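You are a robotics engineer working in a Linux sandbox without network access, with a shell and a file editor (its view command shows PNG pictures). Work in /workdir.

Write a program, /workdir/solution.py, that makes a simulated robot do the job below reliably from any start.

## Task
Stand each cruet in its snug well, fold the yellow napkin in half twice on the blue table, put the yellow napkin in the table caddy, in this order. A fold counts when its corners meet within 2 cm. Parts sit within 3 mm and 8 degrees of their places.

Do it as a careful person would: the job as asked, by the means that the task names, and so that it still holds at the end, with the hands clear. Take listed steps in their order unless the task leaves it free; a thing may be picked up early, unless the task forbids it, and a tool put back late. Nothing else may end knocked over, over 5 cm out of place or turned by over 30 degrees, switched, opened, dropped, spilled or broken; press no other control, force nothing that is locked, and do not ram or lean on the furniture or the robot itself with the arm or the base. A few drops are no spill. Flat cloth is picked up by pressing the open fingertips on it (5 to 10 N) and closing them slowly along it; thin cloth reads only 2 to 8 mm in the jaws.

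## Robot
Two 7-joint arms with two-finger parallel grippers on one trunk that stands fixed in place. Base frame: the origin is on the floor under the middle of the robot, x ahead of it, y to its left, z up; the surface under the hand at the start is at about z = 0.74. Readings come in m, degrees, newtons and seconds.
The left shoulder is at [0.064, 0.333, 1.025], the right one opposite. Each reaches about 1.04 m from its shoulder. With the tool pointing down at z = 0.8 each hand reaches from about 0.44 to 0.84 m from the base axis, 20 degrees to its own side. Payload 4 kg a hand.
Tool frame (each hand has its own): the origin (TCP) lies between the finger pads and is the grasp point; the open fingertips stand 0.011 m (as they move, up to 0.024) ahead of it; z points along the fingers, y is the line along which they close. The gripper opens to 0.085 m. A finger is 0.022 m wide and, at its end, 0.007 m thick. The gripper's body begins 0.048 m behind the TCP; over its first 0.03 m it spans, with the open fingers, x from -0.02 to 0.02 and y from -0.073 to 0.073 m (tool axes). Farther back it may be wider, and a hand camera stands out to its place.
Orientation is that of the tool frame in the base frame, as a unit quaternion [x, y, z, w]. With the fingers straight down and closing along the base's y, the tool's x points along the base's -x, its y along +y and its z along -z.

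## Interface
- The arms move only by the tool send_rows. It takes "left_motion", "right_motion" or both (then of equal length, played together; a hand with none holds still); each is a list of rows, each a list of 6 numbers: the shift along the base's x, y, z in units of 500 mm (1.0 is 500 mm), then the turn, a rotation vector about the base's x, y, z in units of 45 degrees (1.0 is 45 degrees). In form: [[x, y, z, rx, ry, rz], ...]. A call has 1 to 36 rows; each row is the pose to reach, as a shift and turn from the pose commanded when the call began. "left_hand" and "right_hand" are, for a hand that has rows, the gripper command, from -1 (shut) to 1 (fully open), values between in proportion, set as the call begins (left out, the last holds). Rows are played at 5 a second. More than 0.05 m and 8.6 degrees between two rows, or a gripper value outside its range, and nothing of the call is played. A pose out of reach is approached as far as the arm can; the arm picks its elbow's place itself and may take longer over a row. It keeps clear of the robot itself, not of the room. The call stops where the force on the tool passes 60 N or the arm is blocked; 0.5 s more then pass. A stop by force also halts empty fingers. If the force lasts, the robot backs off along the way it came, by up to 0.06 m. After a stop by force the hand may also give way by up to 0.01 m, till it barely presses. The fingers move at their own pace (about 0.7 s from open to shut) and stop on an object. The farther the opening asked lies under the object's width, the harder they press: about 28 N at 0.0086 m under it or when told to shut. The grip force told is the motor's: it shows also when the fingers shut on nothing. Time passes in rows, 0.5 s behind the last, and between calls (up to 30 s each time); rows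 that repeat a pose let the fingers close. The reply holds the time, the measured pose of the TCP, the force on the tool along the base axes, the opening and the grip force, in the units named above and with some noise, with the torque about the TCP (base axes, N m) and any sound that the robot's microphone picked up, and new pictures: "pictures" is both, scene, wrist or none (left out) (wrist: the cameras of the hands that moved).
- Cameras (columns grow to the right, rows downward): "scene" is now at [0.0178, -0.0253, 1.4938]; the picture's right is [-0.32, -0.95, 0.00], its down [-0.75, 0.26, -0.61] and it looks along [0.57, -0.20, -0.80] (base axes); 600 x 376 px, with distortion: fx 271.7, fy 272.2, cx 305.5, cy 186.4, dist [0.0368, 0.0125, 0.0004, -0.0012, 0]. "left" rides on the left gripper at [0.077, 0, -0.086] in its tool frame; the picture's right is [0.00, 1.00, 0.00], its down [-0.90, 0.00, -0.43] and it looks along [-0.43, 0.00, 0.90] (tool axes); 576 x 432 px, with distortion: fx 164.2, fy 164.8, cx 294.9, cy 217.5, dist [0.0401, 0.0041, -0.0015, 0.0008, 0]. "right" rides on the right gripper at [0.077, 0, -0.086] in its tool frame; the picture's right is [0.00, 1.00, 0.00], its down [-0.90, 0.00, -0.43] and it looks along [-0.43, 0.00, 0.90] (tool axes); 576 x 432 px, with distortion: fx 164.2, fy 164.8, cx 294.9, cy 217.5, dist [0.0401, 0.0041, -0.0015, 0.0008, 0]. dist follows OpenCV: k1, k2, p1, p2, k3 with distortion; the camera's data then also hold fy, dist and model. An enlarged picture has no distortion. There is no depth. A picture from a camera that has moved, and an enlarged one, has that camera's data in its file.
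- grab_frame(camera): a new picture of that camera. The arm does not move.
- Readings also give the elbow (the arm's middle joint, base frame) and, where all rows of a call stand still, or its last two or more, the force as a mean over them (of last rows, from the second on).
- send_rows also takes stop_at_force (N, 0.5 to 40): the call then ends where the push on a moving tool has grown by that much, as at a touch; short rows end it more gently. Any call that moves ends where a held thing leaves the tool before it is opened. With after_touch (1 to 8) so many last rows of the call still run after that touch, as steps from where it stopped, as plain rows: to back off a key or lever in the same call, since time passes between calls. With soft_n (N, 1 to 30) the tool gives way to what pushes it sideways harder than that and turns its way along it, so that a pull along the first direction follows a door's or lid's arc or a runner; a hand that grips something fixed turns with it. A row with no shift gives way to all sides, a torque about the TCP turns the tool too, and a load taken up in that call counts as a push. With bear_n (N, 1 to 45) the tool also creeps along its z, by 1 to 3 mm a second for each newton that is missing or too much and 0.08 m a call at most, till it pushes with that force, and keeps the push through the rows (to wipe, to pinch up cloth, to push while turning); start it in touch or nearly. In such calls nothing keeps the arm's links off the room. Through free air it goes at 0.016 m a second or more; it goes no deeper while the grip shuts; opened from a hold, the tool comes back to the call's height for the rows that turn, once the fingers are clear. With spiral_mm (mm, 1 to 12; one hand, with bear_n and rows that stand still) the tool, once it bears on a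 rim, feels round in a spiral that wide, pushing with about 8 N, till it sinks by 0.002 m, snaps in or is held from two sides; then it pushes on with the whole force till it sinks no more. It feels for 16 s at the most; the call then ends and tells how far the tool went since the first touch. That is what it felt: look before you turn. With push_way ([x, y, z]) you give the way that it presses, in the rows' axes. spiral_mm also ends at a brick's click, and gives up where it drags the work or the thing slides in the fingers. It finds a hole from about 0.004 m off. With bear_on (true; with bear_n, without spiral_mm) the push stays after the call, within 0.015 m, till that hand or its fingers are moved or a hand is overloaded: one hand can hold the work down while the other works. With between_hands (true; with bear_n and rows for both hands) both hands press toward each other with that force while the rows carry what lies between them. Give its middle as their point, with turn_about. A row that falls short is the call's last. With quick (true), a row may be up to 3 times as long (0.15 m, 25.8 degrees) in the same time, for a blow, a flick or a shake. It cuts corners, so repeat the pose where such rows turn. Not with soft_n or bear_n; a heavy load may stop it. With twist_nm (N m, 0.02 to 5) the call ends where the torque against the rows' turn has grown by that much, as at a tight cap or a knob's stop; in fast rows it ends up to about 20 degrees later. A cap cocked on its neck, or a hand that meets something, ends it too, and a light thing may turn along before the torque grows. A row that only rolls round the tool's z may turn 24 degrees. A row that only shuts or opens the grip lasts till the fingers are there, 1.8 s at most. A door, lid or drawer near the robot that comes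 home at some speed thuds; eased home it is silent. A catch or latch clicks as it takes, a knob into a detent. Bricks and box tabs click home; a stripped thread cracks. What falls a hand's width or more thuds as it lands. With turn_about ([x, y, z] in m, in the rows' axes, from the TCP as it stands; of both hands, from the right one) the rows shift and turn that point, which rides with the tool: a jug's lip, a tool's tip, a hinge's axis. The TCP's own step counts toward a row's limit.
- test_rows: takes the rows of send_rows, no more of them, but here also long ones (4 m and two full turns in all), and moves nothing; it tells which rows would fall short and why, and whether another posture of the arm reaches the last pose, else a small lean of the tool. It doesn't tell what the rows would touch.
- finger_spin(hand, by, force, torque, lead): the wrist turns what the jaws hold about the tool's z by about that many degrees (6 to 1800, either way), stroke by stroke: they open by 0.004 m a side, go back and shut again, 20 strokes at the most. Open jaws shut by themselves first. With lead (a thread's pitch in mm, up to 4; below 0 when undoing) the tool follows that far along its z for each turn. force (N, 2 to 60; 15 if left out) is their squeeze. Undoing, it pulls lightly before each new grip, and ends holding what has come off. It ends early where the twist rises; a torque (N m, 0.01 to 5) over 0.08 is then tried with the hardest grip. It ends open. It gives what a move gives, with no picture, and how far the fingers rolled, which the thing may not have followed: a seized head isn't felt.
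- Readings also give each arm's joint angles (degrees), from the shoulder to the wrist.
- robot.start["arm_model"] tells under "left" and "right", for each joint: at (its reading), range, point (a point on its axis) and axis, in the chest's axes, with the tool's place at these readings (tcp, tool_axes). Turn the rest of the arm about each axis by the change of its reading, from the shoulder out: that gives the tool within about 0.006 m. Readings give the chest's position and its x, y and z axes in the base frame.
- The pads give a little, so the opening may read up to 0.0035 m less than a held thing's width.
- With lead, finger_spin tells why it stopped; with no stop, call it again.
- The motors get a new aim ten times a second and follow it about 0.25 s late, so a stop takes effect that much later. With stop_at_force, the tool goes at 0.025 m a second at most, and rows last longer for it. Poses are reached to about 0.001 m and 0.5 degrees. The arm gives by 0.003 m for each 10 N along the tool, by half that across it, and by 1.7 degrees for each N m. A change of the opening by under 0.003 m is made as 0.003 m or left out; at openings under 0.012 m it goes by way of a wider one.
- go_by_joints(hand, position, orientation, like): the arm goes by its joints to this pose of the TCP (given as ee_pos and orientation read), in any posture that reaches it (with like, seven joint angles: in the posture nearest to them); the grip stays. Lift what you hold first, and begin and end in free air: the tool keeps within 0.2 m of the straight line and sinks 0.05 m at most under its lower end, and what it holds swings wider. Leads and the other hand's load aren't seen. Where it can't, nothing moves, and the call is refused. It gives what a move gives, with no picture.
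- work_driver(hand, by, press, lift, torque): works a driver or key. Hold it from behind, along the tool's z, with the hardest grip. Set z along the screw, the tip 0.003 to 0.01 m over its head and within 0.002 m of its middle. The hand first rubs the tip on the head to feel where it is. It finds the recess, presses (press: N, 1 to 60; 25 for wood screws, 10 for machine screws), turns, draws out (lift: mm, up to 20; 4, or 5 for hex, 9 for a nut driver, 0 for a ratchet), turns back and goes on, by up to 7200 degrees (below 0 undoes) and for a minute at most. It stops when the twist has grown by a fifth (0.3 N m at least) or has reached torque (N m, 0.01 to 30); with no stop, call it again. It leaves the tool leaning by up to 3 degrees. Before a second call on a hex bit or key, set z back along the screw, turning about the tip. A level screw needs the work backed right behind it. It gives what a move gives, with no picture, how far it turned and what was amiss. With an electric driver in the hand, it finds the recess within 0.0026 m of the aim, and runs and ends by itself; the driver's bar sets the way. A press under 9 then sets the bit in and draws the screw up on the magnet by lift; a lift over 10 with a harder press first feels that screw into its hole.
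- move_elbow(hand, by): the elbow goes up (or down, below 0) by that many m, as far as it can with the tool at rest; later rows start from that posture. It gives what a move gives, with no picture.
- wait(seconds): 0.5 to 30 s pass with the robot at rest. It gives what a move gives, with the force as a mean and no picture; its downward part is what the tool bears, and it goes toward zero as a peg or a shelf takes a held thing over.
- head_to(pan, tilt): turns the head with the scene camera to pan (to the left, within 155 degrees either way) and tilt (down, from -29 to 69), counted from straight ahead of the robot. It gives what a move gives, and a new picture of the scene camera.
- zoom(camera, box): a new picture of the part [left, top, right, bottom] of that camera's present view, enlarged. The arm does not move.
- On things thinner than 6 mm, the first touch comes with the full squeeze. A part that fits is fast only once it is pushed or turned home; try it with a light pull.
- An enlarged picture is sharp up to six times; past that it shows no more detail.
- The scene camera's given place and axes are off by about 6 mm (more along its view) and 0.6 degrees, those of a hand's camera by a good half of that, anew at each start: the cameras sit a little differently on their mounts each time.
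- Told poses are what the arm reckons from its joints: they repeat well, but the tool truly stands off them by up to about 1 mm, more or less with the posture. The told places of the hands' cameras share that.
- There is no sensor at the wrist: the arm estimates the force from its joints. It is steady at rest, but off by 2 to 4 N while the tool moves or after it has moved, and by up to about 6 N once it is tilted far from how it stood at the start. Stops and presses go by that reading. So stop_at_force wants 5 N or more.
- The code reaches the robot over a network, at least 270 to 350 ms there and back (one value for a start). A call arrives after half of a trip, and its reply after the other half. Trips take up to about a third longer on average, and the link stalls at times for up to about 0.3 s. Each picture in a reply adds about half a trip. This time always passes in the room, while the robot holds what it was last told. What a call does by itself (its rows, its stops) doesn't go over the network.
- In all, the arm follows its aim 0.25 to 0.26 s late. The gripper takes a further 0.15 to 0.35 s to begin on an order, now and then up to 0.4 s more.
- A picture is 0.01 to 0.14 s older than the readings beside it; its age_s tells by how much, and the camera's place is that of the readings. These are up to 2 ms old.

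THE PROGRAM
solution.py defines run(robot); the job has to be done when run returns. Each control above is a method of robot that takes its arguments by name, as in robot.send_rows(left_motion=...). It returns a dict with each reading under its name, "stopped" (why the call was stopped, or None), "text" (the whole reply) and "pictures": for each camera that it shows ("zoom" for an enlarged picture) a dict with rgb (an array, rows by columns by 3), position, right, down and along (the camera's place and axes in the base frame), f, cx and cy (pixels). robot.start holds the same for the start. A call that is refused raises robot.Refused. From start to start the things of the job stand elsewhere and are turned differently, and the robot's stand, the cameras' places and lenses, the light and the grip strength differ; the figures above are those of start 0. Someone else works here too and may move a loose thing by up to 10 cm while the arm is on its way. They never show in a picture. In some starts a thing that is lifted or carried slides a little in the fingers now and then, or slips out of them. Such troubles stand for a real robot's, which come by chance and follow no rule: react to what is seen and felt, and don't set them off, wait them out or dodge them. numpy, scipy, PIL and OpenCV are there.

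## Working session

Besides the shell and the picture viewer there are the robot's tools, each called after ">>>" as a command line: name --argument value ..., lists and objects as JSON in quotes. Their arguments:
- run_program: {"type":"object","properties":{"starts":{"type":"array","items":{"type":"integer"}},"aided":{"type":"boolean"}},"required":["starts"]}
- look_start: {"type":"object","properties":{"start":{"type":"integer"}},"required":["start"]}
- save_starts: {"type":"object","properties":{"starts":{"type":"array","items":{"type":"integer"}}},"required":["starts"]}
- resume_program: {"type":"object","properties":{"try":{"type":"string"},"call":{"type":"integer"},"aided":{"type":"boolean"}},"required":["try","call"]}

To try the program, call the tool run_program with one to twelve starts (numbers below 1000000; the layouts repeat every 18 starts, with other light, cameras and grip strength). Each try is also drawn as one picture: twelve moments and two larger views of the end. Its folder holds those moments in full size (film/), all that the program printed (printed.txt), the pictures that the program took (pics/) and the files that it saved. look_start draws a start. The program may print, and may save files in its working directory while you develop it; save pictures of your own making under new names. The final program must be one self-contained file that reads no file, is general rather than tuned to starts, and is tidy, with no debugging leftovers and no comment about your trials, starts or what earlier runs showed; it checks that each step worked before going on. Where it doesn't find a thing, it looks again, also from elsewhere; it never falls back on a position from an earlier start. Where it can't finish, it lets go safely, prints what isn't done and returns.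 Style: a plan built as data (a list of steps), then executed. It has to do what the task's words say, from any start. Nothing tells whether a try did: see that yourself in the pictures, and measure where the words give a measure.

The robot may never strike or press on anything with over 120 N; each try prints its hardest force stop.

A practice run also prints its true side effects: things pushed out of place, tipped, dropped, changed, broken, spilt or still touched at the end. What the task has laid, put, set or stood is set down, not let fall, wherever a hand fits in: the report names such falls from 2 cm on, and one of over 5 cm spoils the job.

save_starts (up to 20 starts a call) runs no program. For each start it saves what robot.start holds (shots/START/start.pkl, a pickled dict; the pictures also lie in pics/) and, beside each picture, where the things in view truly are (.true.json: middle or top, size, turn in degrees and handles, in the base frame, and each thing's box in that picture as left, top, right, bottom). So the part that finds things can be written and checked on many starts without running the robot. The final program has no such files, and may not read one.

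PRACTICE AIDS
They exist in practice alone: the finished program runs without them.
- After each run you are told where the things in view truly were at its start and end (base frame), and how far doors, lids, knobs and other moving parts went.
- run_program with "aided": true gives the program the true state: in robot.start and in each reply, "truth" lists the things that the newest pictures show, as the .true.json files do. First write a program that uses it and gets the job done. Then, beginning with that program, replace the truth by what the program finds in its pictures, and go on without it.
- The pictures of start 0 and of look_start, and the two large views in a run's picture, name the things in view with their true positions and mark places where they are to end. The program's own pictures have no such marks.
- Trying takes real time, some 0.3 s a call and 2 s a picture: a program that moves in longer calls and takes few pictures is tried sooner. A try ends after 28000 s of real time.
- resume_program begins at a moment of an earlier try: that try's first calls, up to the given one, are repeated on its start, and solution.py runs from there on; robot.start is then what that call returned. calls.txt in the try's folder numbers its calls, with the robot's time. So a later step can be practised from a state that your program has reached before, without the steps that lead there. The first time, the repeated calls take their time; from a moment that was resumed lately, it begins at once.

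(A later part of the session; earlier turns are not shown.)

>>> run_program --starts '[378,380,382,383,384,386,387,388,389,390,392,395]' --aided true

```text
start 378: the program ran to its end; ended at 772 s after 311 calls; force stops 0; side effects: none; picture: runs/038_start378/film.png
truly, at the start (base frame, m): table caddy middle [0.61, 0.027, 0.753], turned -91.0 degrees; oil cruet middle [0.687, -0.572, 0.798], turned 10.0 degrees; vinegar cruet middle [0.732, -0.641, 0.793], turned -144.0 degrees; mustard cruet middle [0.613, -0.571, 0.776], turned 31.0 degrees; salt cruet middle [0.618, -0.639, 0.782], turned -41.0 degrees; pepper cruet middle [0.552, -0.595, 0.779], turned -15.0 degrees; herb cruet middle [0.484, -0.691, 0.77], turned -21.0 degrees; yellow napkin middle [0.66, -0.337, 0.749], its own corners [[0.79, -0.19, 0.741], [0.648, -0.19, 0.741], [0.512, -0.48, 0.741], [0.683, -0.477, 0.741]], 48% lying open; blue table top [0.813, -0.26, 0.74], turned -90.0 degrees; table caddy top [0.577, 0.028, 0.747], turned -91.0 degrees; cork tray middle [0.628, -0.61, 0.747], turned -90.0 degrees
truly, at the end (base frame, m): table caddy middle [0.611, 0.028, 0.753], turned -91.0 degrees; oil cruet middle [0.728, 0.14, 0.799], turned 84.0 degrees; vinegar cruet middle [0.728, 0.084, 0.794], turned -45.0 degrees; mustard cruet middle [0.727, 0.031, 0.777], turned 143.0 degrees; salt cruet middle [0.726, -0.017, 0.783], turned 95.0 degrees; pepper cruet middle [0.725, -0.06, 0.78], turned 90.0 degrees; herb cruet middle [0.723, -0.096, 0.777], turned 38.0 degrees; yellow napkin middle [0.567, 0.036, 0.75], its own corners [[0.488, 0.12, 0.749], [0.492, 0.114, 0.748], [0.492, 0.118, 0.753], [0.49, 0.118, 0.75]], 27% lying open; blue table top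 [0.813, -0.26, 0.74], turned -90.0 degrees; table caddy top [0.577, 0.028, 0.747], turned -91.0 degrees
truly, parts that move: radio tuning knob turns from 0 (shut) to 270 (open) degrees: 0 at the start, 0 to 0 on the way, 0 at the end; radio volume knob turns from 0 (shut) to 270 (open) degrees: 0 at the start, 0 to 0 on the way, 0 at the end
stand cruet 3 of 6 in its well: the salt cruet has shifted in the fingers
stand cruet 5 of 6 in its well: the vinegar cruet is not seen in its well
fold [353, 171] c1-c0 [5, -5, 1] c2-c3 [-1, -6, 4]
fold [184, 179] c1-c0 [5, -9, -1] c2-c3 [-3, 2, 3] c3-c0 [-1, -5, 0] spread 12
fold [175, 175] c1-c0 [4, -6, -1] c2-c3 [2, 0, 3] c3-c0 [2, -2, 1] spread 7
Done: the cruets stand in their wells and the folded napkin lies in the caddy.

start 380: the program ran to its end; ended at 767 s after 288 calls; force stops 0; side effects: none; picture: runs/038_start380/film.png
truly, at the start (base frame, m): table caddy middle [0.612, -0.044, 0.753], turned -88.0 degrees; oil cruet middle [0.665, -0.692, 0.798], turned -123.0 degrees; vinegar cruet middle [0.677, -0.759, 0.793], turned -2.0 degrees; mustard cruet middle [0.578, -0.67, 0.776], turned -90.0 degrees; salt cruet middle [0.429, -0.674, 0.776], turned -113.0 degrees; pepper cruet middle [0.487, -0.761, 0.779], turned -2.0 degrees; herb cruet middle [0.598, -0.734, 0.776], turned -51.0 degrees; yellow napkin middle [0.559, -0.447, 0.749], its own corners [[0.651, -0.273, 0.741], [0.508, -0.31, 0.741], [0.45, -0.62, 0.741], [0.617, -0.576, 0.741]], 47% lying open; blue table top [0.763, -0.36, 0.74], turned -90.0 degrees; table caddy top [0.579, -0.045, 0.747], turned -88.0 degrees; cork tray middle [0.578, -0.71, 0.747], turned -90.0 degrees
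truly, at the end (base frame, m): table caddy middle [0.604, -0.048, 0.753], turned -88.0 degrees; oil cruet middle [0.716, 0.072, 0.799], turned -43.0 degrees; vinegar cruet middle [0.718, 0.014, 0.794], turned 53.0 degrees; mustard cruet middle [0.72, -0.038, 0.777], turned 27.0 degrees; salt cruet middle [0.72, -0.085, 0.783], turned 25.0 degrees; pepper cruet middle [0.722, -0.128, 0.78], turned 126.0 degrees; herb cruet middle [0.723, -0.166, 0.777], turned 4.0 degrees; yellow napkin middle [0.553, -0.048, 0.75], its own corners [[0.474, 0.036, 0.749], [0.475, 0.03, 0.748], [0.475, 0.033, 0.751], [0.471, 0.027, 0.75]], 27% lying open; blue table top [0.763, -0.36, 0.74], turned -90.0 degrees; table caddy top [0.571, -0.049, 0.747], turned -88.0 degrees; cork tray middle [0.578, -0.71, 0.747], turned -90.0 degrees
truly, parts that move: radio tuning knob turns from 0 (shut) to 270 (open) degrees: 0 at the start, 0 to 0 on the way, 0 at the end; radio volume knob turns from 0 (shut) to 270 (open) degrees: 0 at the start, 0 to 0 on the way, 0 at the end; right buffet top drawer slides from 0 (shut) to 290 (open) mm: 0 at the start, 0 to 0 on the way, 0 at the end
fold [356, 169] c1-c0 [2, -4, 1] c2-c3 [-8, -4, 1]
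fold [182, 179] c1-c0 [1, -8, -1] c2-c3 [2, 8, 1] c3-c0 [-5, -11, 1] spread 12
fold [175, 174] c1-c0 [1, -6, -1] c2-c3 [4, 6, 1] c3-c0 [-3, -9, 1] spread 10
Done: the cruets stand in their wells and the folded napkin lies in the caddy.

start 382: the program ran to its end; ended at 524 s after 113 calls; force stops 0; side effects: none; picture: runs/038_start382/film.png
truly, at the start (base frame, m): table caddy middle [0.666, 0.079, 0.753], turned -94.0 degrees; oil cruet middle [0.708, -0.57, 0.798], turned -90.0 degrees; vinegar cruet middle [0.616, -0.654, 0.793], turned -71.0 degrees; mustard cruet middle [0.601, -0.578, 0.776], turned 17.0 degrees; salt cruet middle [0.775, -0.702, 0.776], turned -100.0 degrees; pepper cruet middle [0.7, -0.647, 0.779], turned -110.0 degrees; herb cruet middle [0.506, -0.512, 0.77], turned 63.0 degrees; yellow napkin middle [0.591, -0.334, 0.749], its own corners [[0.703, -0.172, 0.741], [0.56, -0.191, 0.741], [0.459, -0.492, 0.741], [0.631, -0.468, 0.741]], 47% lying open; blue table top [0.813, -0.26, 0.74], turned -90.0 degrees; table caddy top [0.633, 0.081, 0.747], turned -94.0 degrees; cork tray middle [0.628, -0.61, 0.747], turned -90.0 degrees
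truly, at the end (base frame, m): table caddy middle [0.666, 0.079, 0.753], turned -94.0 degrees; oil cruet middle [0.708, -0.57, 0.798], turned -90.0 degrees; vinegar cruet middle [0.616, -0.654, 0.793], turned -71.0 degrees; mustard cruet middle [0.601, -0.578, 0.776], turned 17.0 degrees; salt cruet middle [0.775, -0.702, 0.776], turned -100.0 degrees; pepper cruet middle [0.7, -0.647, 0.779], turned -110.0 degrees; herb cruet middle [0.506, -0.512, 0.77], turned 63.0 degrees; yellow napkin middle [0.591, -0.334, 0.749], its own corners [[0.703, -0.172, 0.741], [0.56, -0.191, 0.741], [0.459, -0.492, 0.741], [0.631, -0.468, 0.741]], 47% lying open; blue table top [0.813, -0.26, 0.74], turned -90.0 degrees; table caddy top [0.633, 0.081, 0.747], turned -94.0 degrees; blue t-shirt middle [1.069, 0.116, 0.773], its own corners (two of the hem, then the upper outer ends) [[1.004, 0.114, 0.741], [1.058, 0.11, 0.741], [1.105, 0.018, 0.741], [1.016, 0.189, 0.741]], the middle of its top edge [1.136, 0.104, 0.742], 18% lying open
find the cruets: not found: vinegar
find the cruets: not found: vinegar
Not done: find the cruets; stand cruet 1 of 6 in its well; stand cruet 2 of 6 in its well; stand cruet 3 of 6 in its well; stand cruet 4 of 6 in its well; stand cruet 5 of 6 in its well; stand cruet 6 of 6 in its well; find the napkin; fold the napkin in half; check the first fold; turn the folded napkin; fold the napkin in half again; check the second fold; put the napkin in the caddy; check the napkin in the caddy; take the hands away

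start 383: the program ran to its end; ended at 782 s after 307 calls; force stops 0; side effects: none; picture: runs/038_start383/film.png
truly, at the start (base frame, m): table caddy middle [0.631, -0.041, 0.753], turned -88.0 degrees; oil cruet middle [0.674, -0.697, 0.798], turned 51.0 degrees; vinegar cruet middle [0.662, -0.781, 0.793], turned 142.0 degrees; mustard cruet middle [0.603, -0.684, 0.776], turned -93.0 degrees; salt cruet middle [0.581, -0.783, 0.782], turned -155.0 degrees; pepper cruet middle [0.553, -0.702, 0.779], turned 148.0 degrees; herb cruet middle [0.485, -0.76, 0.776], turned -151.0 degrees; yellow napkin middle [0.559, -0.442, 0.749], its own corners [[0.68, -0.286, 0.741], [0.531, -0.298, 0.741], [0.422, -0.596, 0.741], [0.593, -0.578, 0.741]], 48% lying open; blue table top [0.763, -0.36, 0.74], turned -90.0 degrees; table caddy top [0.597, -0.042, 0.747], turned -88.0 degrees
truly, at the end (base frame, m): table caddy middle [0.633, -0.039, 0.753], turned -88.0 degrees; oil cruet middle [0.744, 0.081, 0.799], turned 147.0 degrees; vinegar cruet middle [0.746, 0.023, 0.794], turned -125.0 degrees; mustard cruet middle [0.748, -0.03, 0.777], turned 33.0 degrees; salt cruet middle [0.75, -0.078, 0.783], turned -25.0 degrees; pepper cruet middle [0.752, -0.12, 0.78], turned -119.0 degrees; herb cruet middle [0.753, -0.156, 0.777], turned -86.0 degrees; yellow napkin middle [0.591, -0.039, 0.75], its own corners [[0.508, 0.039, 0.749], [0.51, 0.031, 0.748], [0.511, 0.039, 0.751], [0.506, 0.036, 0.749]], 26% lying open; blue table top [0.763, -0.36, 0.74], turned -90.0 degrees; table caddy top [0.6, -0.041, 0.747], turned -88.0 degrees; cork tray middle [0.601, -0.724, 0.747], turned -93.0 degrees
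truly, parts that move: radio tuning knob turns from 0 (shut) to 270 (open) degrees: 0 at the start, 0 to 0 on the way, 0 at the end; radio volume knob turns from 0 (shut) to 270 (open) degrees: 0 at the start, 0 to 0 on the way, 0 at the end; right buffet top drawer slides from 0 (shut) to 290 (open) mm: 0 at the start, 0 to 0 on the way, 0 at the end
stand cruet 1 of 6 in its well: the herb cruet has shifted in the fingers
fold [354, 170] c1-c0 [3, -2, 1] c2-c3 [-6, -2, 1]
fold [181, 180] c1-c0 [1, -11, 0] c2-c3 [0, 5, 2] c3-c0 [-5, -6, 1] spread 12
fold [175, 175] c1-c0 [2, -8, -1] c2-c3 [5, 3, 2] c3-c0 [-2, -3, 0] spread 9
Done: the cruets stand in their wells and the folded napkin lies in the caddy.

start 384: the program ran to its end; ended at 2122 s after 482 calls; force stops 0; side effects: none; picture: runs/038_start384/film.png
truly, at the start (base frame, m): table caddy middle [0.659, 0.04, 0.753], turned -177.0 degrees; oil cruet middle [0.708, -0.57, 0.798], turned -90.0 degrees; vinegar cruet middle [0.681, -0.665, 0.793], turned 90.0 degrees; mustard cruet middle [0.521, -0.594, 0.776], turned 151.0 degrees; salt cruet middle [0.64, -0.588, 0.782], turned 2.0 degrees; pepper cruet middle [0.576, -0.597, 0.779], turned -14.0 degrees; herb cruet middle [0.614, -0.671, 0.776], turned -133.0 degrees; yellow napkin middle [0.652, -0.314, 0.749], its own corners [[0.757, -0.147, 0.741], [0.615, -0.173, 0.741], [0.527, -0.478, 0.741], [0.7, -0.447, 0.741]], 47% lying open; blue table top [0.813, -0.26, 0.74], turned -90.0 degrees; table caddy top [0.657, 0.074, 0.747], turned -177.0 degrees; cork tray middle [0.628, -0.61, 0.747], turned -90.0 degrees
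truly, at the end (base frame, m): table caddy middle [0.656, 0.039, 0.753], turned -178.0 degrees; oil cruet middle [0.708, -0.57, 0.798], turned -90.0 degrees; vinegar cruet middle [0.717, -0.074, 0.794], turned 133.0 degrees; mustard cruet middle [0.666, -0.075, 0.777], turned -172.0 degrees; salt cruet middle [0.619, -0.077, 0.783], turned 34.0 degrees; pepper cruet middle [0.575, -0.079, 0.78], turned 22.0 degrees; herb cruet middle [0.538, -0.079, 0.777], turned -75.0 degrees; yellow napkin middle [0.652, -0.314, 0.749], its own corners [[0.757, -0.147, 0.741], [0.615, -0.173, 0.741], [0.527, -0.478, 0.741], [0.7, -0.447, 0.741]], 47% lying open; blue table top [0.813, -0.26, 0.74], turned -90.0 degrees; table caddy top [0.655, 0.072, 0.747], turned -178.0 degrees; cork tray middle [0.628, -0.61, 0.747], turned -90.0 degrees
truly, parts that move: radio tuning knob turns from 0 (shut) to 270 (open) degrees: 0 at the start, 0 to 0 on the way, 0 at the end
stand cruet 5 of 6 in its well: the vinegar cruet is not seen in its well
stand cruet 5 of 6 in its well: not found: vinegar
stand cruet 5 of 6 in its well: not found: vinegar
stand cruet 5 of 6 in its well: not found: vinegar
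stand cruet 5 of 6 in its well: not found: vinegar
stand cruet 5 of 6 in its well: not found: vinegar
stand cruet 5 of 6 in its well: not found: vinegar
stand cruet 5 of 6 in its well: not found: vinegar
Not done: stand cruet 5 of 6 in its well; stand cruet 6 of 6 in its well; find the napkin; fold the napkin in half; check the first fold; turn the folded napkin; fold the napkin in half again; check the second fold; put the napkin in the caddy; check the napkin in the caddy; take the hands away

start 386: the program ran to its end; ended at 863 s after 324 calls; force stops 0; side effects: none; picture: runs/038_start386/film.png
truly, at the start (base frame, m): table caddy middle [0.663, 0.056, 0.753], turned -89.0 degrees; oil cruet middle [0.712, -0.573, 0.798], turned -18.0 degrees; vinegar cruet middle [0.655, -0.641, 0.793], turned -103.0 degrees; mustard cruet middle [0.616, -0.579, 0.776], turned 133.0 degrees; salt cruet middle [0.51, -0.562, 0.782], turned -61.0 degrees; pepper cruet middle [0.521, -0.606, 0.779], turned -160.0 degrees; herb cruet middle [0.562, -0.647, 0.776], turned -74.0 degrees; yellow napkin middle [0.64, -0.369, 0.753], its own corners [[0.714, -0.186, 0.741], [0.578, -0.238, 0.741], [0.584, -0.543, 0.747], [0.73, -0.485, 0.755]], 43% lying open; blue table top [0.813, -0.26, 0.74], turned -90.0 degrees; table caddy top [0.629, 0.055, 0.747], turned -89.0 degrees; cork tray middle [0.628, -0.587, 0.747], turned -74.0 degrees
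truly, at the end (base frame, m): table caddy middle [0.658, 0.051, 0.753], turned -89.0 degrees; oil cruet middle [0.772, 0.169, 0.799], turned -94.0 degrees; vinegar cruet middle [0.772, 0.11, 0.794], turned -46.0 degrees; mustard cruet middle [0.772, 0.059, 0.777], turned -117.0 degrees; salt cruet middle [0.773, 0.011, 0.783], turned 75.0 degrees; pepper cruet middle [0.774, -0.031, 0.78], turned -11.0 degrees; herb cruet middle [0.775, -0.069, 0.777], turned -22.0 degrees; yellow napkin middle [0.619, 0.07, 0.754], its own corners [[0.535, 0.125, 0.761], [0.542, 0.127, 0.747], [0.549, 0.106, 0.754], [0.54, 0.138, 0.764]], 26% lying open; blue table top [0.813, -0.26, 0.74], turned -90.0 degrees; table caddy top [0.624, 0.05, 0.747], turned -89.0 degrees
truly, parts that move: radio tuning knob turns from 0 (shut) to 270 (open) degrees: 0 at the start, 0 to 0 on the way, 0 at the end; radio volume knob turns from 0 (shut) to 270 (open) degrees: 0 at the start, 0 to 0 on the way, 0 at the end
stand cruet 6 of 6 in its well: the oil cruet slipped out of the fingers
fold [356, 167] c1-c0 [0, -2, 0] c2-c3 [26, 8, 1]
fold [193, 189] c1-c0 [4, 17, 0] c2-c3 [9, -30, 3] c3-c0 [3, 14, 0] spread 34
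fold [187, 186] c1-c0 [7, 2, -14] c2-c3 [9, -32, -10] c3-c0 [5, 13, 3] spread 35
Done: the cruets stand in their wells and the folded napkin lies in the caddy.

start 387: the program ran to its end; ended at 998 s after 372 calls; force stops 0; side effects: none; picture: runs/038_start387/film.png
truly, at the start (base frame, m): table caddy middle [0.667, 0.086, 0.753], turned -92.0 degrees; oil cruet middle [0.649, -0.57, 0.798], turned -36.0 degrees; vinegar cruet middle [0.736, -0.65, 0.793], turned -171.0 degrees; mustard cruet middle [0.55, -0.606, 0.776], turned 7.0 degrees; salt cruet middle [0.531, -0.554, 0.782], turned -77.0 degrees; pepper cruet middle [0.485, -0.603, 0.773], turned -163.0 degrees; herb cruet middle [0.647, -0.65, 0.776], turned 21.0 degrees; yellow napkin middle [0.704, -0.313, 0.75], its own corners [[0.841, -0.173, 0.741], [0.701, -0.168, 0.741], [0.552, -0.451, 0.741], [0.723, -0.453, 0.741]], 46% lying open; blue table top [0.813, -0.26, 0.74], turned -90.0 degrees; table caddy top [0.634, 0.087, 0.747], turned -92.0 degrees
truly, at the end (base frame, m): table caddy middle [0.66, 0.082, 0.753], turned -92.0 degrees; oil cruet middle [0.779, 0.193, 0.799], turned -132.0 degrees; vinegar cruet middle [0.777, 0.136, 0.794], turned -73.0 degrees; mustard cruet middle [0.775, 0.084, 0.777], turned 96.0 degrees; salt cruet middle [0.774, 0.036, 0.783], turned 29.0 degrees; pepper cruet middle [0.771, -0.007, 0.78], turned -54.0 degrees; herb cruet middle [0.769, -0.044, 0.777], turned 93.0 degrees; yellow napkin middle [0.616, 0.088, 0.75], its own corners [[0.541, 0.171, 0.749], [0.542, 0.162, 0.748], [0.542, 0.172, 0.752], [0.537, 0.168, 0.749]], 27% lying open; blue table top [0.813, -0.26, 0.74], turned -90.0 degrees; table caddy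 top [0.627, 0.084, 0.747], turned -92.0 degrees
truly, parts that move: radio tuning knob turns from 0 (shut) to 270 (open) degrees: 0 at the start, 0 to 0 on the way, 0 at the end; radio volume knob turns from 0 (shut) to 270 (open) degrees: 0 at the start, 0 to 0 on the way, 0 at the end; right buffet top drawer slides from 0 (shut) to 290 (open) mm: 0 at the start, 0 to 0 on the way, 0 at the end
stand cruet 4 of 6 in its well: the oil cruet slipped out of the fingers
stand cruet 4 of 6 in its well: the oil cruet slipped out of the fingers
stand cruet 4 of 6 in its well: the oil cruet slipped out of the fingers
fold [356, 172] c1-c0 [6, -1, 1] c2-c3 [-5, -1, 2]
fold [182, 180] c1-c0 [2, -10, -1] c2-c3 [3, 7, 4] c3-c0 [-7, -6, -1] spread 13
fold [177, 176] c1-c0 [1, -9, -1] c2-c3 [5, 4, 3] c3-c0 [-4, -3, 0] spread 11
Done: the cruets stand in their wells and the folded napkin lies in the caddy.

start 388: the program ran to its end; ended at 190 s after 53 calls; force stops 0; side effects: none; picture: runs/038_start388/film.png
truly, at the start (base frame, m): table caddy middle [0.622, -0.005, 0.753], turned -94.0 degrees; oil cruet middle [0.727, -0.587, 0.798], turned 83.0 degrees; vinegar cruet middle [0.711, -0.664, 0.793], turned -89.0 degrees; mustard cruet middle [0.645, -0.617, 0.776], turned 98.0 degrees; salt cruet middle [0.644, -0.681, 0.782], turned -34.0 degrees; pepper cruet middle [0.55, -0.586, 0.779], turned -89.0 degrees; herb cruet middle [0.489, -0.598, 0.77], turned -150.0 degrees; yellow napkin middle [0.616, -0.415, 0.751], its own corners [[0.705, -0.239, 0.742], [0.566, -0.279, 0.741], [0.564, -0.583, 0.75], [0.684, -0.545, 0.748]], 44% lying open; blue table top [0.813, -0.31, 0.74], turned -90.0 degrees; table caddy top [0.588, -0.003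, 0.747], turned -94.0 degrees; cork tray middle [0.631, -0.625, 0.747], turned -89.0 degrees
truly, at the end (base frame, m): table caddy middle [0.622, -0.005, 0.753], turned -94.0 degrees; oil cruet middle [0.727, -0.587, 0.798], turned 83.0 degrees; vinegar cruet middle [0.711, -0.664, 0.793], turned -89.0 degrees; mustard cruet middle [0.645, -0.617, 0.776], turned 98.0 degrees; salt cruet middle [0.644, -0.681, 0.782], turned -34.0 degrees; pepper cruet middle [0.55, -0.586, 0.779], turned -89.0 degrees; herb cruet middle [0.489, -0.598, 0.77], turned -150.0 degrees; yellow napkin middle [0.616, -0.415, 0.751], its own corners [[0.705, -0.239, 0.742], [0.566, -0.279, 0.741], [0.564, -0.583, 0.75], [0.684, -0.545, 0.748]], 44% lying open; blue table top [0.813, -0.31, 0.74], turned -90.0 degrees; table caddy top [0.588, -0.003, 0.747], turned -94.0 degrees
find the caddy and its wells: the views of the wells do not agree
find the caddy and its wells: the views of the wells do not agree
find the caddy and its wells: the views of the wells do not agree
Not done: find the caddy and its wells; find the cruets; stand cruet 1 of 6 in its well; stand cruet 2 of 6 in its well; stand cruet 3 of 6 in its well; stand cruet 4 of 6 in its well; stand cruet 5 of 6 in its well; stand cruet 6 of 6 in its well; find the napkin; fold the napkin in half; check the first fold; turn the folded napkin; fold the napkin in half again; check the second fold; put the napkin in the caddy; check the napkin in the caddy; take the hands away

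start 389: the program ran to its end; ended at 778 s after 323 calls; force stops 0; side effects: none; picture: runs/038_start389/film.png
truly, at the start (base frame, m): table caddy middle [0.618, -0.042, 0.753], turned -177.0 degrees; oil cruet middle [0.68, -0.695, 0.798], turned -93.0 degrees; vinegar cruet middle [0.658, -0.792, 0.793], turned -32.0 degrees; mustard cruet middle [0.575, -0.707, 0.776], turned 85.0 degrees; salt cruet middle [0.574, -0.759, 0.782], turned 64.0 degrees; pepper cruet middle [0.499, -0.668, 0.779], turned -146.0 degrees; herb cruet middle [0.481, -0.79, 0.776], turned 4.0 degrees; yellow napkin middle [0.602, -0.414, 0.749], its own corners [[0.707, -0.247, 0.741], [0.564, -0.273, 0.741], [0.477, -0.578, 0.741], [0.649, -0.547, 0.741]], 47% lying open; blue table top [0.763, -0.36, 0.74], turned -90.0 degrees; table caddy top [0.617, -0.009, 0.747], turned -177.0 degrees
truly, at the end (base frame, m): table caddy middle [0.615, -0.045, 0.753], turned -178.0 degrees; oil cruet middle [0.735, -0.156, 0.799], turned -28.0 degrees; vinegar cruet middle [0.678, -0.157, 0.794], turned 12.0 degrees; mustard cruet middle [0.626, -0.16, 0.777], turned 128.0 degrees; salt cruet middle [0.579, -0.161, 0.783], turned 147.0 degrees; pepper cruet middle [0.535, -0.164, 0.78], turned -94.0 degrees; herb cruet middle [0.498, -0.163, 0.777], turned 71.0 degrees; yellow napkin middle [0.602, -0.011, 0.751], its own corners [[0.517, 0.066, 0.748], [0.518, 0.059, 0.748], [0.52, 0.063, 0.751], [0.518, 0.06, 0.75]], 26% lying open; blue table top [0.763, -0.36, 0.74], turned -90.0 degrees; table caddy top [0.614, -0.011, 0.747], turned -178.0 degrees; cork tray middle [0.598, -0.73, 0.747], turned -93.0 degrees
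truly, parts that move: radio tuning knob turns from 0 (shut) to 270 (open) degrees: 0 at the start, 0 to 0 on the way, 0 at the end
stand cruet 2 of 6 in its well: the pepper cruet has shifted in the fingers
stand cruet 2 of 6 in its well: the pepper cruet has shifted in the fingers
fold [357, 171] c1-c0 [5, -2, 1] c2-c3 [-8, -3, 1]
fold [183, 180] c1-c0 [3, -8, -1] c2-c3 [-1, 7, 2] c3-c0 [-4, -8, 0] spread 11
fold [176, 173] c1-c0 [1, -7, 0] c2-c3 [2, 3, 1] c3-c0 [1, -6, 2] spread 7
Done: the cruets stand in their wells and the folded napkin lies in the caddy.

start 390: the program ran to its end; ended at 747 s after 111 calls; force stops 0; side effects: none; picture: runs/038_start390/film.png
truly, at the start (base frame, m): table caddy middle [0.613, -0.018, 0.753], turned -91.0 degrees; oil cruet middle [0.714, -0.583, 0.798], turned -84.0 degrees; vinegar cruet middle [0.723, -0.663, 0.793], turned -84.0 degrees; mustard cruet middle [0.557, -0.594, 0.776], turned 136.0 degrees; salt cruet middle [0.664, -0.678, 0.782], turned 102.0 degrees; pepper cruet middle [0.485, -0.643, 0.773], turned 59.0 degrees; herb cruet middle [0.597, -0.686, 0.776], turned 21.0 degrees; yellow napkin middle [0.652, -0.364, 0.749], its own corners [[0.757, -0.197, 0.741], [0.615, -0.223, 0.741], [0.527, -0.528, 0.741], [0.7, -0.497, 0.741]], 47% lying open; blue table top [0.813, -0.31, 0.74], turned -90.0 degrees; table caddy top [0.579, -0.017, 0.747], turned -91.0 degrees; cork tray middle [0.639, -0.632, 0.747], turned -84.0 degrees
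truly, at the end (base frame, m): table caddy middle [0.613, -0.018, 0.753], turned -91.0 degrees; oil cruet middle [0.714, -0.583, 0.798], turned -84.0 degrees; vinegar cruet middle [0.723, -0.663, 0.793], turned -84.0 degrees; mustard cruet middle [0.557, -0.594, 0.776], turned 136.0 degrees; salt cruet middle [0.664, -0.678, 0.782], turned 102.0 degrees; pepper cruet middle [0.485, -0.643, 0.773], turned 59.0 degrees; herb cruet middle [0.597, -0.686, 0.776], turned 21.0 degrees; yellow napkin middle [0.652, -0.364, 0.749], its own corners [[0.757, -0.197, 0.741], [0.615, -0.223, 0.741], [0.527, -0.528, 0.741], [0.7, -0.497, 0.741]], 47% lying open; blue table top [0.813, -0.31, 0.74], turned -90.0 degrees; table caddy top [0.579, -0.017, 0.747], turned -91.0 degrees; blue t-shirt middle [1.069, 0.066, 0.773], its own corners (two of the hem, then the upper outer ends) [[1.004, 0.064, 0.741], [1.058, 0.06, 0.741], [1.105, -0.032, 0.741], [1.016, 0.139, 0.741]], the middle of its top edge [1.136, 0.055, 0.742], 18% lying open
truly, parts that move: radio tuning knob turns from 0 (shut) to 270 (open) degrees: 0 at the start, 0 to 0 on the way, 0 at the end
find the cruets: not found: herb, pepper, salt, mustard, vinegar
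find the cruets: not found: herb, pepper, salt, mustard, vinegar
Not done: find the cruets; stand cruet 1 of 6 in its well; stand cruet 2 of 6 in its well; stand cruet 3 of 6 in its well; stand cruet 4 of 6 in its well; stand cruet 5 of 6 in its well; stand cruet 6 of 6 in its well; find the napkin; fold the napkin in half; check the first fold; turn the folded napkin; fold the napkin in half again; check the second fold; put the napkin in the caddy; check the napkin in the caddy; take the hands away

start 392: the program ran to its end; ended at 745 s after 291 calls; force stops 0; side effects: none; picture: runs/038_start392/film.png
truly, at the start (base frame, m): table caddy middle [0.674, 0.017, 0.753], turned -99.0 degrees; oil cruet middle [0.716, -0.595, 0.798], turned -82.0 degrees; vinegar cruet middle [0.728, -0.675, 0.793], turned -82.0 degrees; mustard cruet middle [0.637, -0.607, 0.776], turned -82.0 degrees; salt cruet middle [0.668, -0.689, 0.782], turned -122.0 degrees; pepper cruet middle [0.529, -0.606, 0.779], turned -109.0 degrees; herb cruet middle [0.608, -0.691, 0.776], turned -157.0 degrees; yellow napkin middle [0.649, -0.39, 0.749], its own corners [[0.749, -0.221, 0.741], [0.6, -0.252, 0.741], [0.534, -0.561, 0.741], [0.7, -0.521, 0.741]], 47% lying open; blue table top [0.813, -0.31, 0.74], turned -90.0 degrees; table caddy top [0.641, 0.022, 0.747], turned -99.0 degrees; cork tray middle [0.643, -0.647, 0.747], turned -82.0 degrees
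truly, at the end (base frame, m): table caddy middle [0.674, 0.017, 0.753], turned -99.0 degrees; oil cruet middle [0.806, 0.114, 0.799], turned -14.0 degrees; vinegar cruet middle [0.797, 0.056, 0.794], turned -14.0 degrees; mustard cruet middle [0.789, 0.006, 0.777], turned 19.0 degrees; salt cruet middle [0.78, -0.041, 0.783], turned -24.0 degrees; pepper cruet middle [0.773, -0.083, 0.78], turned -6.0 degrees; herb cruet middle [0.769, -0.121, 0.777], turned -103.0 degrees; yellow napkin middle [0.635, 0.029, 0.75], its own corners [[0.571, 0.125, 0.748], [0.57, 0.117, 0.748], [0.576, 0.122, 0.752], [0.571, 0.118, 0.75]], 27% lying open; blue table top [0.813, -0.31, 0.74], turned -90.0 degrees; table caddy top [0.641, 0.022, 0.747], turned -99.0 degrees
truly, parts that move: radio tuning knob turns from 0 (shut) to 270 (open) degrees: 0 at the start, 0 to 0 on the way, 0 at the end; radio volume knob turns from 0 (shut) to 270 (open) degrees: 0 at the start, 0 to 0 on the way, 0 at the end; right buffet top drawer slides from 0 (shut) to 290 (open) mm: 0 at the start, 0 to 0 on the way, 0 at the end
fold [354, 170] c1-c0 [5, -3, 1] c2-c3 [-6, -5, 3]
fold [179, 179] c1-c0 [3, -10, 0] c2-c3 [0, 5, 1] c3-c0 [-2, -7, 1] spread 10
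fold [176, 173] c1-c0 [-1, -8, 0] c2-c3 [5, 4, 2] c3-c0 [0, -7, 2] spread 9
Done: the cruets stand in their wells and the folded napkin lies in the caddy.

start 395: the program ran to its end; ended at 853 s after 349 calls; force stops 3, the hardest at 90 N; side effects: none; picture: runs/038_start395/film.png
truly, at the start (base frame, m): table caddy middle [0.618, -0.039, 0.753], turned -88.0 degrees; oil cruet middle [0.644, -0.659, 0.798], turned 138.0 degrees; vinegar cruet middle [0.633, -0.754, 0.793], turned -94.0 degrees; mustard cruet middle [0.559, -0.649, 0.776], turned 108.0 degrees; salt cruet middle [0.561, -0.745, 0.782], turned -131.0 degrees; pepper cruet middle [0.508, -0.721, 0.779], turned -143.0 degrees; herb cruet middle [0.453, -0.772, 0.776], turned -128.0 degrees; yellow napkin middle [0.604, -0.452, 0.749], its own corners [[0.685, -0.272, 0.742], [0.538, -0.323, 0.741], [0.554, -0.621, 0.741], [0.671, -0.573, 0.741]], 46% lying open; blue table top [0.763, -0.36, 0.74], turned -90.0 degrees; table caddy top [0.585, -0.04, 0.747], turned -88.0 degrees; cork tray middle [0.556, -0.709, 0.747], turned -94.0 degrees
truly, at the end (base frame, m): table caddy middle [0.619, -0.038, 0.753], turned -88.0 degrees; oil cruet middle [0.731, 0.081, 0.799], turned -130.0 degrees; vinegar cruet middle [0.732, 0.024, 0.794], turned 6.0 degrees; mustard cruet middle [0.734, -0.028, 0.777], turned -136.0 degrees; salt cruet middle [0.736, -0.075, 0.783], turned -11.0 degrees; pepper cruet middle [0.737, -0.118, 0.78], turned -20.0 degrees; herb cruet middle [0.739, -0.156, 0.777], turned -66.0 degrees; yellow napkin middle [0.593, -0.042, 0.753], its own corners [[0.498, 0.048, 0.748], [0.507, 0.048, 0.748], [0.665, -0.116, 0.748], [0.504, 0.044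, 0.759]], 26% lying open; blue table top [0.763, -0.36, 0.74], turned -90.0 degrees; table caddy top [0.585, -0.039, 0.747], turned -88.0 degrees; cork tray middle [0.556, -0.708, 0.747], turned -94.0 degrees
truly, parts that move: radio tuning knob turns from 0 (shut) to 270 (open) degrees: 0 at the start, 0 to 0 on the way, 0 at the end; radio volume knob turns from 0 (shut) to 270 (open) degrees: 0 at the start, 0 to 0 on the way, 0 at the end
stand cruet 1 of 6 in its well: the herb cruet has shifted in the fingers
fold [353, 172] c1-c0 [7, -5, 1] c2-c3 [1, -5, 0]
fold [181, 180] c1-c0 [9, -4, 0] c2-c3 [-3, -1, 1] c3-c0 [0, -2, 1] spread 12
put the napkin in the caddy: the left hand did not get to its place: out of reach
fold [188, 179] c1-c0 [9, 0, 0] c2-c3 [162, -159, -11] c3-c0 [6, -4, 11] spread 234
Done: the cruets stand in their wells and the folded napkin lies in the caddy.
```

```bash
cd /workdir && cat src/sight.py
```

```text
# ---------------------------------------------------------------- edges

def tones(view):
    """The picture on a square-root scale, where edges in light and in shade weigh alike."""
    return cv2.GaussianBlur(np.sqrt(view.rgb.astype(np.float32) + 8), (0, 0), 0.9)


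def find_edges(view, image, points, normals, span):
    """Search along each normal for an edge: any change of colour, or in one channel a darkening.

    Returns the pixels found, the normals in the picture scaled to metres, and which are clear.
    """
    steps = np.linspace(-span, span, 41)
    lines = view.pixels(points[:, None] + normals[:, None] * steps[:, None])
    across = (lines[:, -1] - lines[:, 0]) / (2 * span)
    slope = np.gradient(sample(image, lines), axis=1)
    slope = (norm(slope) if slope.ndim == 3 else -slope) / (norm(across)[:, None] * (steps[1] - steps[0]))
    slope = ndimage.gaussian_filter1d(slope, 1.0, axis=1)
    best = (slope * (1 - 0.5 * (steps / span) ** 2)).argmax(1)
    rows = np.arange(len(points))
    clear = view.inside(lines).all(1) & (slope[rows, best] > 0.12) & (best > 1) & (best < len(steps) - 2)
    tangent = view.pixels(points + 1e-4 * np.cross(normals, unit(points - view.origin))) - view.pixels(points)
    square = unit(tangent[:, ::-1] * [1, -1])
    return lines[rows, best], square * norm(points - view.origin)[:, None] / view.focal, clear


def settle(misses, start, expected, spread):
    """Robust least squares on edge distances, with the result expected within `spread`."""
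    def weighted(x):
        d = misses(x) / 0.0004
        return np.r_[d / (1 + d * d / 2) ** 0.35, (x - expected) / spread]
    return least_squares(weighted, start, x_scale=spread, max_nfev=25).x


# ---------------------------------------------------------------- the cruets

# `clarity` is the score of a good match for the cruet, and `well` its place along the caddy's row of wells.
Cruet = namedtuple("Cruet", "name diameter height necked colour clarity well")
CRUETS = (Cruet("herb", 0.021, 0.060, False, (62, 95, 45), 0.85, 0.1225),
          Cruet("pepper", 0.026, 0.066, False, (55, 44, 35), 0.9, 0.085),
          Cruet("salt", 0.031, 0.072, False, (190, 175, 160), 1.1, 0.0425),
          Cruet("mustard", 0.036, 0.060, False, (125, 66, 33), 1.0, -0.005),
          Cruet("vinegar", 0.041, 0.095, True, (115, 40, 35), 0.95, -0.0575),
          Cruet("oil", 0.046, 0.105, True, (190, 138, 38), 0.95, -0.115))
STEEL, CORK = (185, 183, 182), (210, 155, 95)


class Stance(namedtuple("Stance", "foot axis")):
    """The middle of a cruet's foot, and the direction from there to its top."""

    def point(self, height):
        return self.foot + self.axis * height

    def upright(self):
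        return self.axis[2] > 0.7

    def reversed(self, height):
        return Stance(self.point(height), -self.axis)


def profile(cruet):
    """Radius and height of the corners of a cruet's side, from the foot up."""
    r, h = cruet.diameter / 2, cruet.height
    top = [(r, h - 0.052), (0.008, h - 0.030), (0.008, h - 0.004), (0.0045, h)] if cruet.necked else [(r, h - 0.005), (0.003, h)]
    return np.array([(0, 0), (r, 0), *top, (0, h)])


def outline(cruet, stance, eye, spacing=0.003):
    """Points on the edges of a cruet as seen from `eye`, with normals square to the line of sight."""
    to_eye = eye - stance.foot
    rise = to_eye @ stance.axis
    ahead = unit(to_eye - rise * stance.axis + 1e-9)
    aside, away = np.cross(stance.axis, ahead), to_eye @ ahead
    corners = profile(cruet)
    faces = unit(np.diff(corners, axis=0)[:, ::-1] * [1, -1])
    marks = []
    for low, high, (out, up) in zip(corners[1:-2], corners[2:-1], faces[1:-1]):
        for r, h in np.linspace(low, high, int(norm(high - low) / spacing) + 2)[1:-1]:
            cosine = (r - up / out * (rise - h)) / max(away, 1e-6)
            if abs(cosine) < 1:
                marks += [(r, h, side * np.arccos(cosine), out, up) for side in (1, -1)]
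    for i, ((r, h), below, above) in enumerate(zip(corners[1:-1], faces[:-1], faces[1:])):
        if below[0] * above[1] - below[1] * above[0] <= 0:
            continue
        for angle in np.linspace(-np.pi, np.pi, int(2 * np.pi * r / spacing), endpoint=False):
            sight = np.array([away * np.cos(angle) - r, rise - h])
            cap_rim = i == 1 and not cruet.necked and above @ sight > 0
            if cap_rim or (below @ sight) * (above @ sight) < 0:
                marks.append((r, h, angle, *unit(sight[::-1] * [1, -1])))
    r, h, angle, out, up = np.array(marks).T[..., None]
    radial = np.cos(angle) * ahead + np.sin(angle) * aside
    return stance.foot + r * radial + h * stance.axis, out * radial + up * stance.axis


def edge_field(view):
    """Edge direction as a doubled angle, its length near 1 on clear edges and near 0 elsewhere."""
    image = tones(view)
    dx, dy = (cv2.Sobel(image, -1, *order, scale=1 / 8) for order in ((1, 0), (0, 1)))
    xx, yy, xy = (cv2.GaussianBlur((a * b).sum(-1), (0, 0), 0.8) for a, b in ((dx, dx), (dy, dy), (dx, dy)))
    return np.dstack([xx - yy, 2 * xy]) / (xx + yy + 0.3 ** 2)[..., None]


def outline_scores(view, field, cruet, stance, shifts):
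    """How well the outline lies on edges of the picture, for each shift of the cruet."""
    points, normals = outline(cruet, stance, view.origin, 0.005)
    along = view.pixels(points + 1e-4 * np.cross(normals, unit(points - view.origin))) - view.pixels(points)
    angle = 2 * np.arctan2(along[:, 0], -along[:, 1])
    pixels = view.pixels(points + shifts[:, None])
    agree = (sample(field, pixels) * np.stack([np.cos(angle), np.sin(angle)], -1)).sum(-1)
    return np.where(view.inside(pixels), agree, 0).mean(1)


def likeness(rgb, colour):
    """1 where a colour is met, falling toward 0 with a different tint or a very different brightness."""
    seen, wanted = rgb.astype(float) + 8, np.array(colour) + 8.0
    tint = seen / seen.sum(-1, keepdims=True) - wanted / wanted.sum()
    return np.exp(-(norm(tint) / 0.09) ** 2 - (np.log(seen.max(-1) / wanted.max()) / 0.8) ** 2)


def facing_side(view, stance, angles):
    """Directions square to a cruet's axis, at these angles from the one toward the camera."""
    to_eye = view.origin - stance.foot
    ahead = unit(to_eye - (to_eye @ stance.axis) * stance.axis + 1e-9)
    return Rotation.from_rotvec(np.radians(angles)[:, None] * stance.axis).apply(ahead)


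def side_colours(view, cruet, stance, heights):
    """The colours across the side of a cruet that faces the camera, a row for each height."""
    view, around = view.coarse(stance.foot, 0.0008), facing_side(view, stance, np.linspace(-50, 50, 7))
    return sample(view.rgb, view.pixels(stance.point(heights[:, None, None]) + around * cruet.diameter / 2)).astype(float)


def cap_contrast(views, cruet, stance):
    """How sharply a steel cap stands out from the body below it."""
    heights = cruet.height - np.array([0.007, 0.009, 0.017, 0.019])
    rows = [np.sqrt(side_colours(view, cruet, stance, heights) + 8) for view in views]
    return np.mean([np.median(norm(row[:2].mean(0) - row[2:].mean(0))) for row in rows])


def wrong_colour(views, cruet, stance):
    """Whether a match looks like one of the napkin's rolled folds, which have the outline of a cruet."""
    heights = np.linspace(0.012, cruet.height - (0.045 if cruet.necked else 0.017), 12)
    rgb = np.array([side_colours(view, cruet, stance, heights) for view in views])
    if cruet.name in ("herb", "oil"):
        return likeness(rgb, cruet.colour).mean() < 0.06
    green, blue = (rgb[..., 1] + 8) / (rgb[..., 0] + 8), (rgb[..., 2] + 8) / (rgb[..., 0] + 8)
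    return np.mean((green > 0.8) & (green - blue > 0.25)) > 0.13


def colour_scores(view, cruet, stance, shifts):
    """How well body and stopper show their colours, for each shift of the cruet."""
    around, r, h = facing_side(view, stance, [-35, 0, 35]), cruet.diameter / 2, cruet.height
    body = [(r, 0.03), (0.7 * r, h - 0.042)] if cruet.necked else [(r, 0.015), (r, 0.033)]
    stopper = [(0.007, h - 0.004)] if cruet.necked else [(0.8 * r, h - 0.004)]
    scores = []
    for marks, colour in ((body, cruet.colour), (stopper, CORK if cruet.necked else STEEL)):
        points = np.vstack([stance.foot + around * out + stance.axis * up for out, up in marks])
        pixels = view.pixels(points + shifts[:, None])
        scores.append((likeness(sample(view.rgb, pixels), colour) * view.inside(pixels)).mean(1))
    return 0.6 * scores[0] + 0.4 * scores[1]


def match_scores(views, fields, cruet, stance, shifts):
    return np.mean([outline_scores(view, field, cruet, stance, shifts) + 0.5 * colour_scores(view, cruet, stance, shifts)
                    for view, field in zip(views, fields)], 0)


def match_score(views, cruet, stance):
    views = [view.coarse(stance.foot, 0.0009) for view in views]
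    return match_scores(views, [edge_field(view) for view in views], cruet, stance, np.zeros((1, 3)))[0]


def spot_cruet(views, cruet, chart, z, axes=(UP,), count=4):
    """The best matches on the chart for a cruet with its foot at height z, as (score, stance)."""
    views = [view.coarse(at_height(chart.xy.mean((0, 1)), z), 0.0009) for view in views]
    fields, block, matches = [edge_field(view) for view in views], int(0.07 / chart.cell), []
    bare = np.all([blueness(chart.draw(view, z + 0.02)[0]) > 0.1 for view in views], 0)
    for axis in axes:
        scores = np.zeros(bare.shape)
        for i, j in np.ndindex(*(-(-np.array(bare.shape) // block))):
            part = np.s_[i * block:(i + 1) * block, j * block:(j + 1) * block]
            if bare[part].all():
                continue
            middle = chart.xy[part].mean((0, 1))
            shifts = np.pad((chart.xy[part] - middle).reshape(-1, 2), ((0, 0), (0, 1)))
            stance = Stance(at_height(middle, z), axis)
            scores[part] = match_scores(views, fields, cruet, stance, shifts).reshape(scores[part].shape)
        peaks = np.argwhere((scores == ndimage.maximum_filter(scores, int(0.02 / chart.cell))) & (scores > 0.3))
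        matches += [(scores[tuple(index)], Stance(chart.place(index, z), axis)) for index in peaks]
    return sorted(matches, key=lambda match: -match[0])[:count]


def fit_cruet(views, cruet, stance, shift_spread, lean_spread, spans=(0.003, 0.002, 0.001)):
    """Move a cruet's outline onto the edges in the views; returns its stance and the share matched."""
    views = [view.coarse(stance.foot, 0.0004) for view in views]
    images, pivot = [tones(view) for view in views], cruet.height / 2
    middle, sideways = stance.foot + stance.axis * pivot, np.linalg.svd(stance.axis[None])[2][1:]
    spread = np.r_[shift_spread, np.radians([lean_spread, lean_spread])]

    def carried(x, points):
        return middle + x[:3] + Rotation.from_rotvec(x[3:] @ sideways).apply(points - middle)

    def stance_at(x):
        foot, above = carried(x, np.array([stance.foot, stance.foot + stance.axis]))
        return Stance(foot, above - foot)

    x = np.zeros(5)
    for span in spans:
        found, total = [], 0
        for view, image in zip(views, images):
            points, normals = outline(cruet, stance_at(x), view.origin, 0.002)
            pixels, squares, clear = find_edges(view, image, points, normals, span)
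            rest = middle + Rotation.from_rotvec(-x[3:] @ sideways).apply(points - middle - x[:3])
            found.append((view, rest[clear], pixels[clear], squares[clear]))
            total += len(points)

        def misses(x):
            return np.concatenate([((view.pixels(carried(x, rest)) - pixels) * squares).sum(1)
                                   for view, rest, pixels, squares in found if len(rest)] + [[1.0]])
        x = settle(misses, x, np.zeros(5), spread)
    return stance_at(x), float(np.sum(np.abs(misses(x)) < 0.0005)) / total


# ---------------------------------------------------------------- the caddy

CADDY_SIDE, CADDY_TOP, CADDY_FLOOR = 0.30, 0.767, 0.747
WELL_ROW, WELL_LIP = 0.114, 0.0053
BAY_ACROSS, BAY_SIZE = -0.034, np.array([0.286, 0.22])


class Caddy(namedtuple("Caddy", "x y yaw")):
    """The caddy's middle, and the direction of its row of wells from the widest to the narrowest."""

    def point(self, along, across, z):
        along, across = np.asarray(along, float)[..., None], np.asarray(across, float)[..., None]
        return np.array([self.x, self.y, z]) + along * heading(self.yaw) + across * heading(self.yaw + 90)

    def well(self, cruet):
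        return self.point(cruet.well, WELL_ROW, CADDY_FLOOR)

    def walls(self):
        """The rim and the strip with the wells as upright cylinders: rows of x, y, radius and height of the top."""
        run, side = np.linspace(-0.147, 0.147, 60), np.full(60, 0.147)
        lines = ((run, side), (run, -side), (side, run), (-side, run), (run, 0 * run + 0.08))
        posts = [(x, y, 0.004, CADDY_TOP) for line in lines for x, y, _ in self.point(*line, 0)]
        return np.array(posts + [(*self.well(c)[:2], c.diameter / 2 + WELL_LIP, CADDY_TOP) for c in CRUETS])

    def lips(self, cruets):
        """Points on the outer edge of the steel lips of these cruets' wells, with their normals."""
        normals = heading(self.yaw + np.arange(0, 360, 6))
        points = [at_height(self.well(c), CADDY_TOP) + normals * (c.diameter / 2 + WELL_LIP) for c in cruets]
        return np.vstack(points), np.tile(normals, (len(cruets), 1))


class Chart:
    """A level grid over the table, rows along x and columns along y."""

    def __init__(self, low, high, cell):
        self.low, self.cell = np.array(low[:2], float), cell
        self.xy = np.stack(np.meshgrid(*(np.arange(a, b, cell) for a, b in zip(low[:2], high[:2])), indexing="ij"), -1)

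    @classmethod
    def around(cls, point, radius, cell):
        return cls(np.array(point[:2]) - radius, np.array(point[:2]) + radius, cell)

    def draw(self, view, z, image=None):
        """The picture laid on the plane at height z, and where it has anything to show."""
        pixels = view.pixels(np.dstack([self.xy, np.full(self.xy.shape[:2], z)]))
        return sample(view.rgb if image is None else image, pixels), view.inside(pixels)

    def place(self, index, z):
        return at_height(self.low + np.array(index) * self.cell, z)


def blueness(rgb):
    """Above 0 on the table top, well below 0 on wood, cork and the napkin's yellow."""
    rgb = rgb.astype(np.float32)
    return (rgb[..., 2] - rgb[..., 0]) / (rgb[..., 2] + rgb[..., 0] + 20)


def steel(view):
    return tones(view).min(-1)


def spot_caddy(view, chart, yaws):
    """The best match for a wooden square on blue with a row of steel rings along one side."""
    rgb, seen = chart.draw(view, CADDY_TOP)
    wood = np.clip(-blueness(rgb) * 6, -1, 1) * seen
    bright = chart.draw(view, CADDY_TOP, steel(view))[0]
    thin = np.clip(bright - cv2.GaussianBlur(bright, (0, 0), 0.004 / chart.cell), -2, 2) * seen
    cells = int(0.24 / chart.cell)
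    offsets = np.stack(np.mgrid[-cells:cells + 1, -cells:cells + 1], -1) * chart.cell
    best = (-np.inf, None)
    for yaw in yaws:
        along, across = offsets @ heading(yaw)[:2], offsets @ heading(yaw + 90)[:2]
        edge = np.maximum(np.abs(along), np.abs(across)) - CADDY_SIDE / 2
        square = np.where(np.abs(edge) < 0.015, -np.sign(edge), 0)
        rings = sum(np.exp(-((np.hypot(along - c.well, across - WELL_ROW) - c.diameter / 2 - 0.003) / 0.002) ** 2) for c in CRUETS)
        score = sum(cv2.filter2D(image.astype(np.float32), -1, kernel / np.abs(kernel).sum(), borderType=cv2.BORDER_CONSTANT)
                    for image, kernel in ((wood, square), (thin, rings)))
        index = np.unravel_index(score.argmax(), score.shape)
        best = max(best, (score[index], Caddy(*chart.place(index, 0)[:2], float(yaw))))
    return best[1], best[0]


def fit_caddy(views, caddy, cruets, with_camera=False, spans=(0.004, 0.0025, 0.0015, 0.001)):
    """Move the wells' lips onto their edges in the views, if asked together with the camera's error.

    Returns the caddy, that error and the share of the edges matched in the worst view.
    """
    images = [steel(view) for view in views]
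    start = x = np.r_[caddy, np.zeros(6)]
    spread = np.r_[0.01, 0.01, 3.0, np.array([0.002] * 3 + [0.003] * 3) * (1 if with_camera else 1e-4)]
    for span in spans:
        points, normals = Caddy(*x[:3]).lips(cruets)
        found = [find_edges(view.corrected(x[3:]), image, points, normals, span) for view, image in zip(views, images)]

        def by_view(x):
            lips = Caddy(*x[:3]).lips(cruets)[0]
            return [((view.corrected(x[3:]).pixels(lips) - pixels) * squares).sum(1)[clear]
                    for view, (pixels, squares, clear) in zip(views, found)]
        x = settle(lambda x: np.concatenate(by_view(x)), x, start, spread)
    shares = [np.sum(np.abs(d) < 0.0005) / max(view.inside(view.pixels(points)).sum(), 40) for view, d in zip(views, by_view(x))]
    return Caddy(*x[:3]), x[3:], float(min(shares))


def spot_table(view):
    """The outline of the largest blue area at the height of the table, or None."""
    chart = Chart((0.1, -1.3), (1.5, 1.3), 0.005)
    rgb, seen = chart.draw(view, TABLE_Z)
    blue = (blueness(rgb) > 0.1) & seen
    blue &= rgb[..., 2] > 0.45 * np.median(rgb[..., 2][blue]) if blue.any() else False
    labels, count = ndimage.label(ndimage.binary_opening(blue, iterations=2))
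    sizes = np.bincount(labels.ravel())[1:] * chart.cell ** 2
    if not count or sizes.max() < 0.15:
        return None
    return cv2.convexHull(chart.xy[labels == 1 + sizes.argmax()].astype(np.float32))[:, 0]
```

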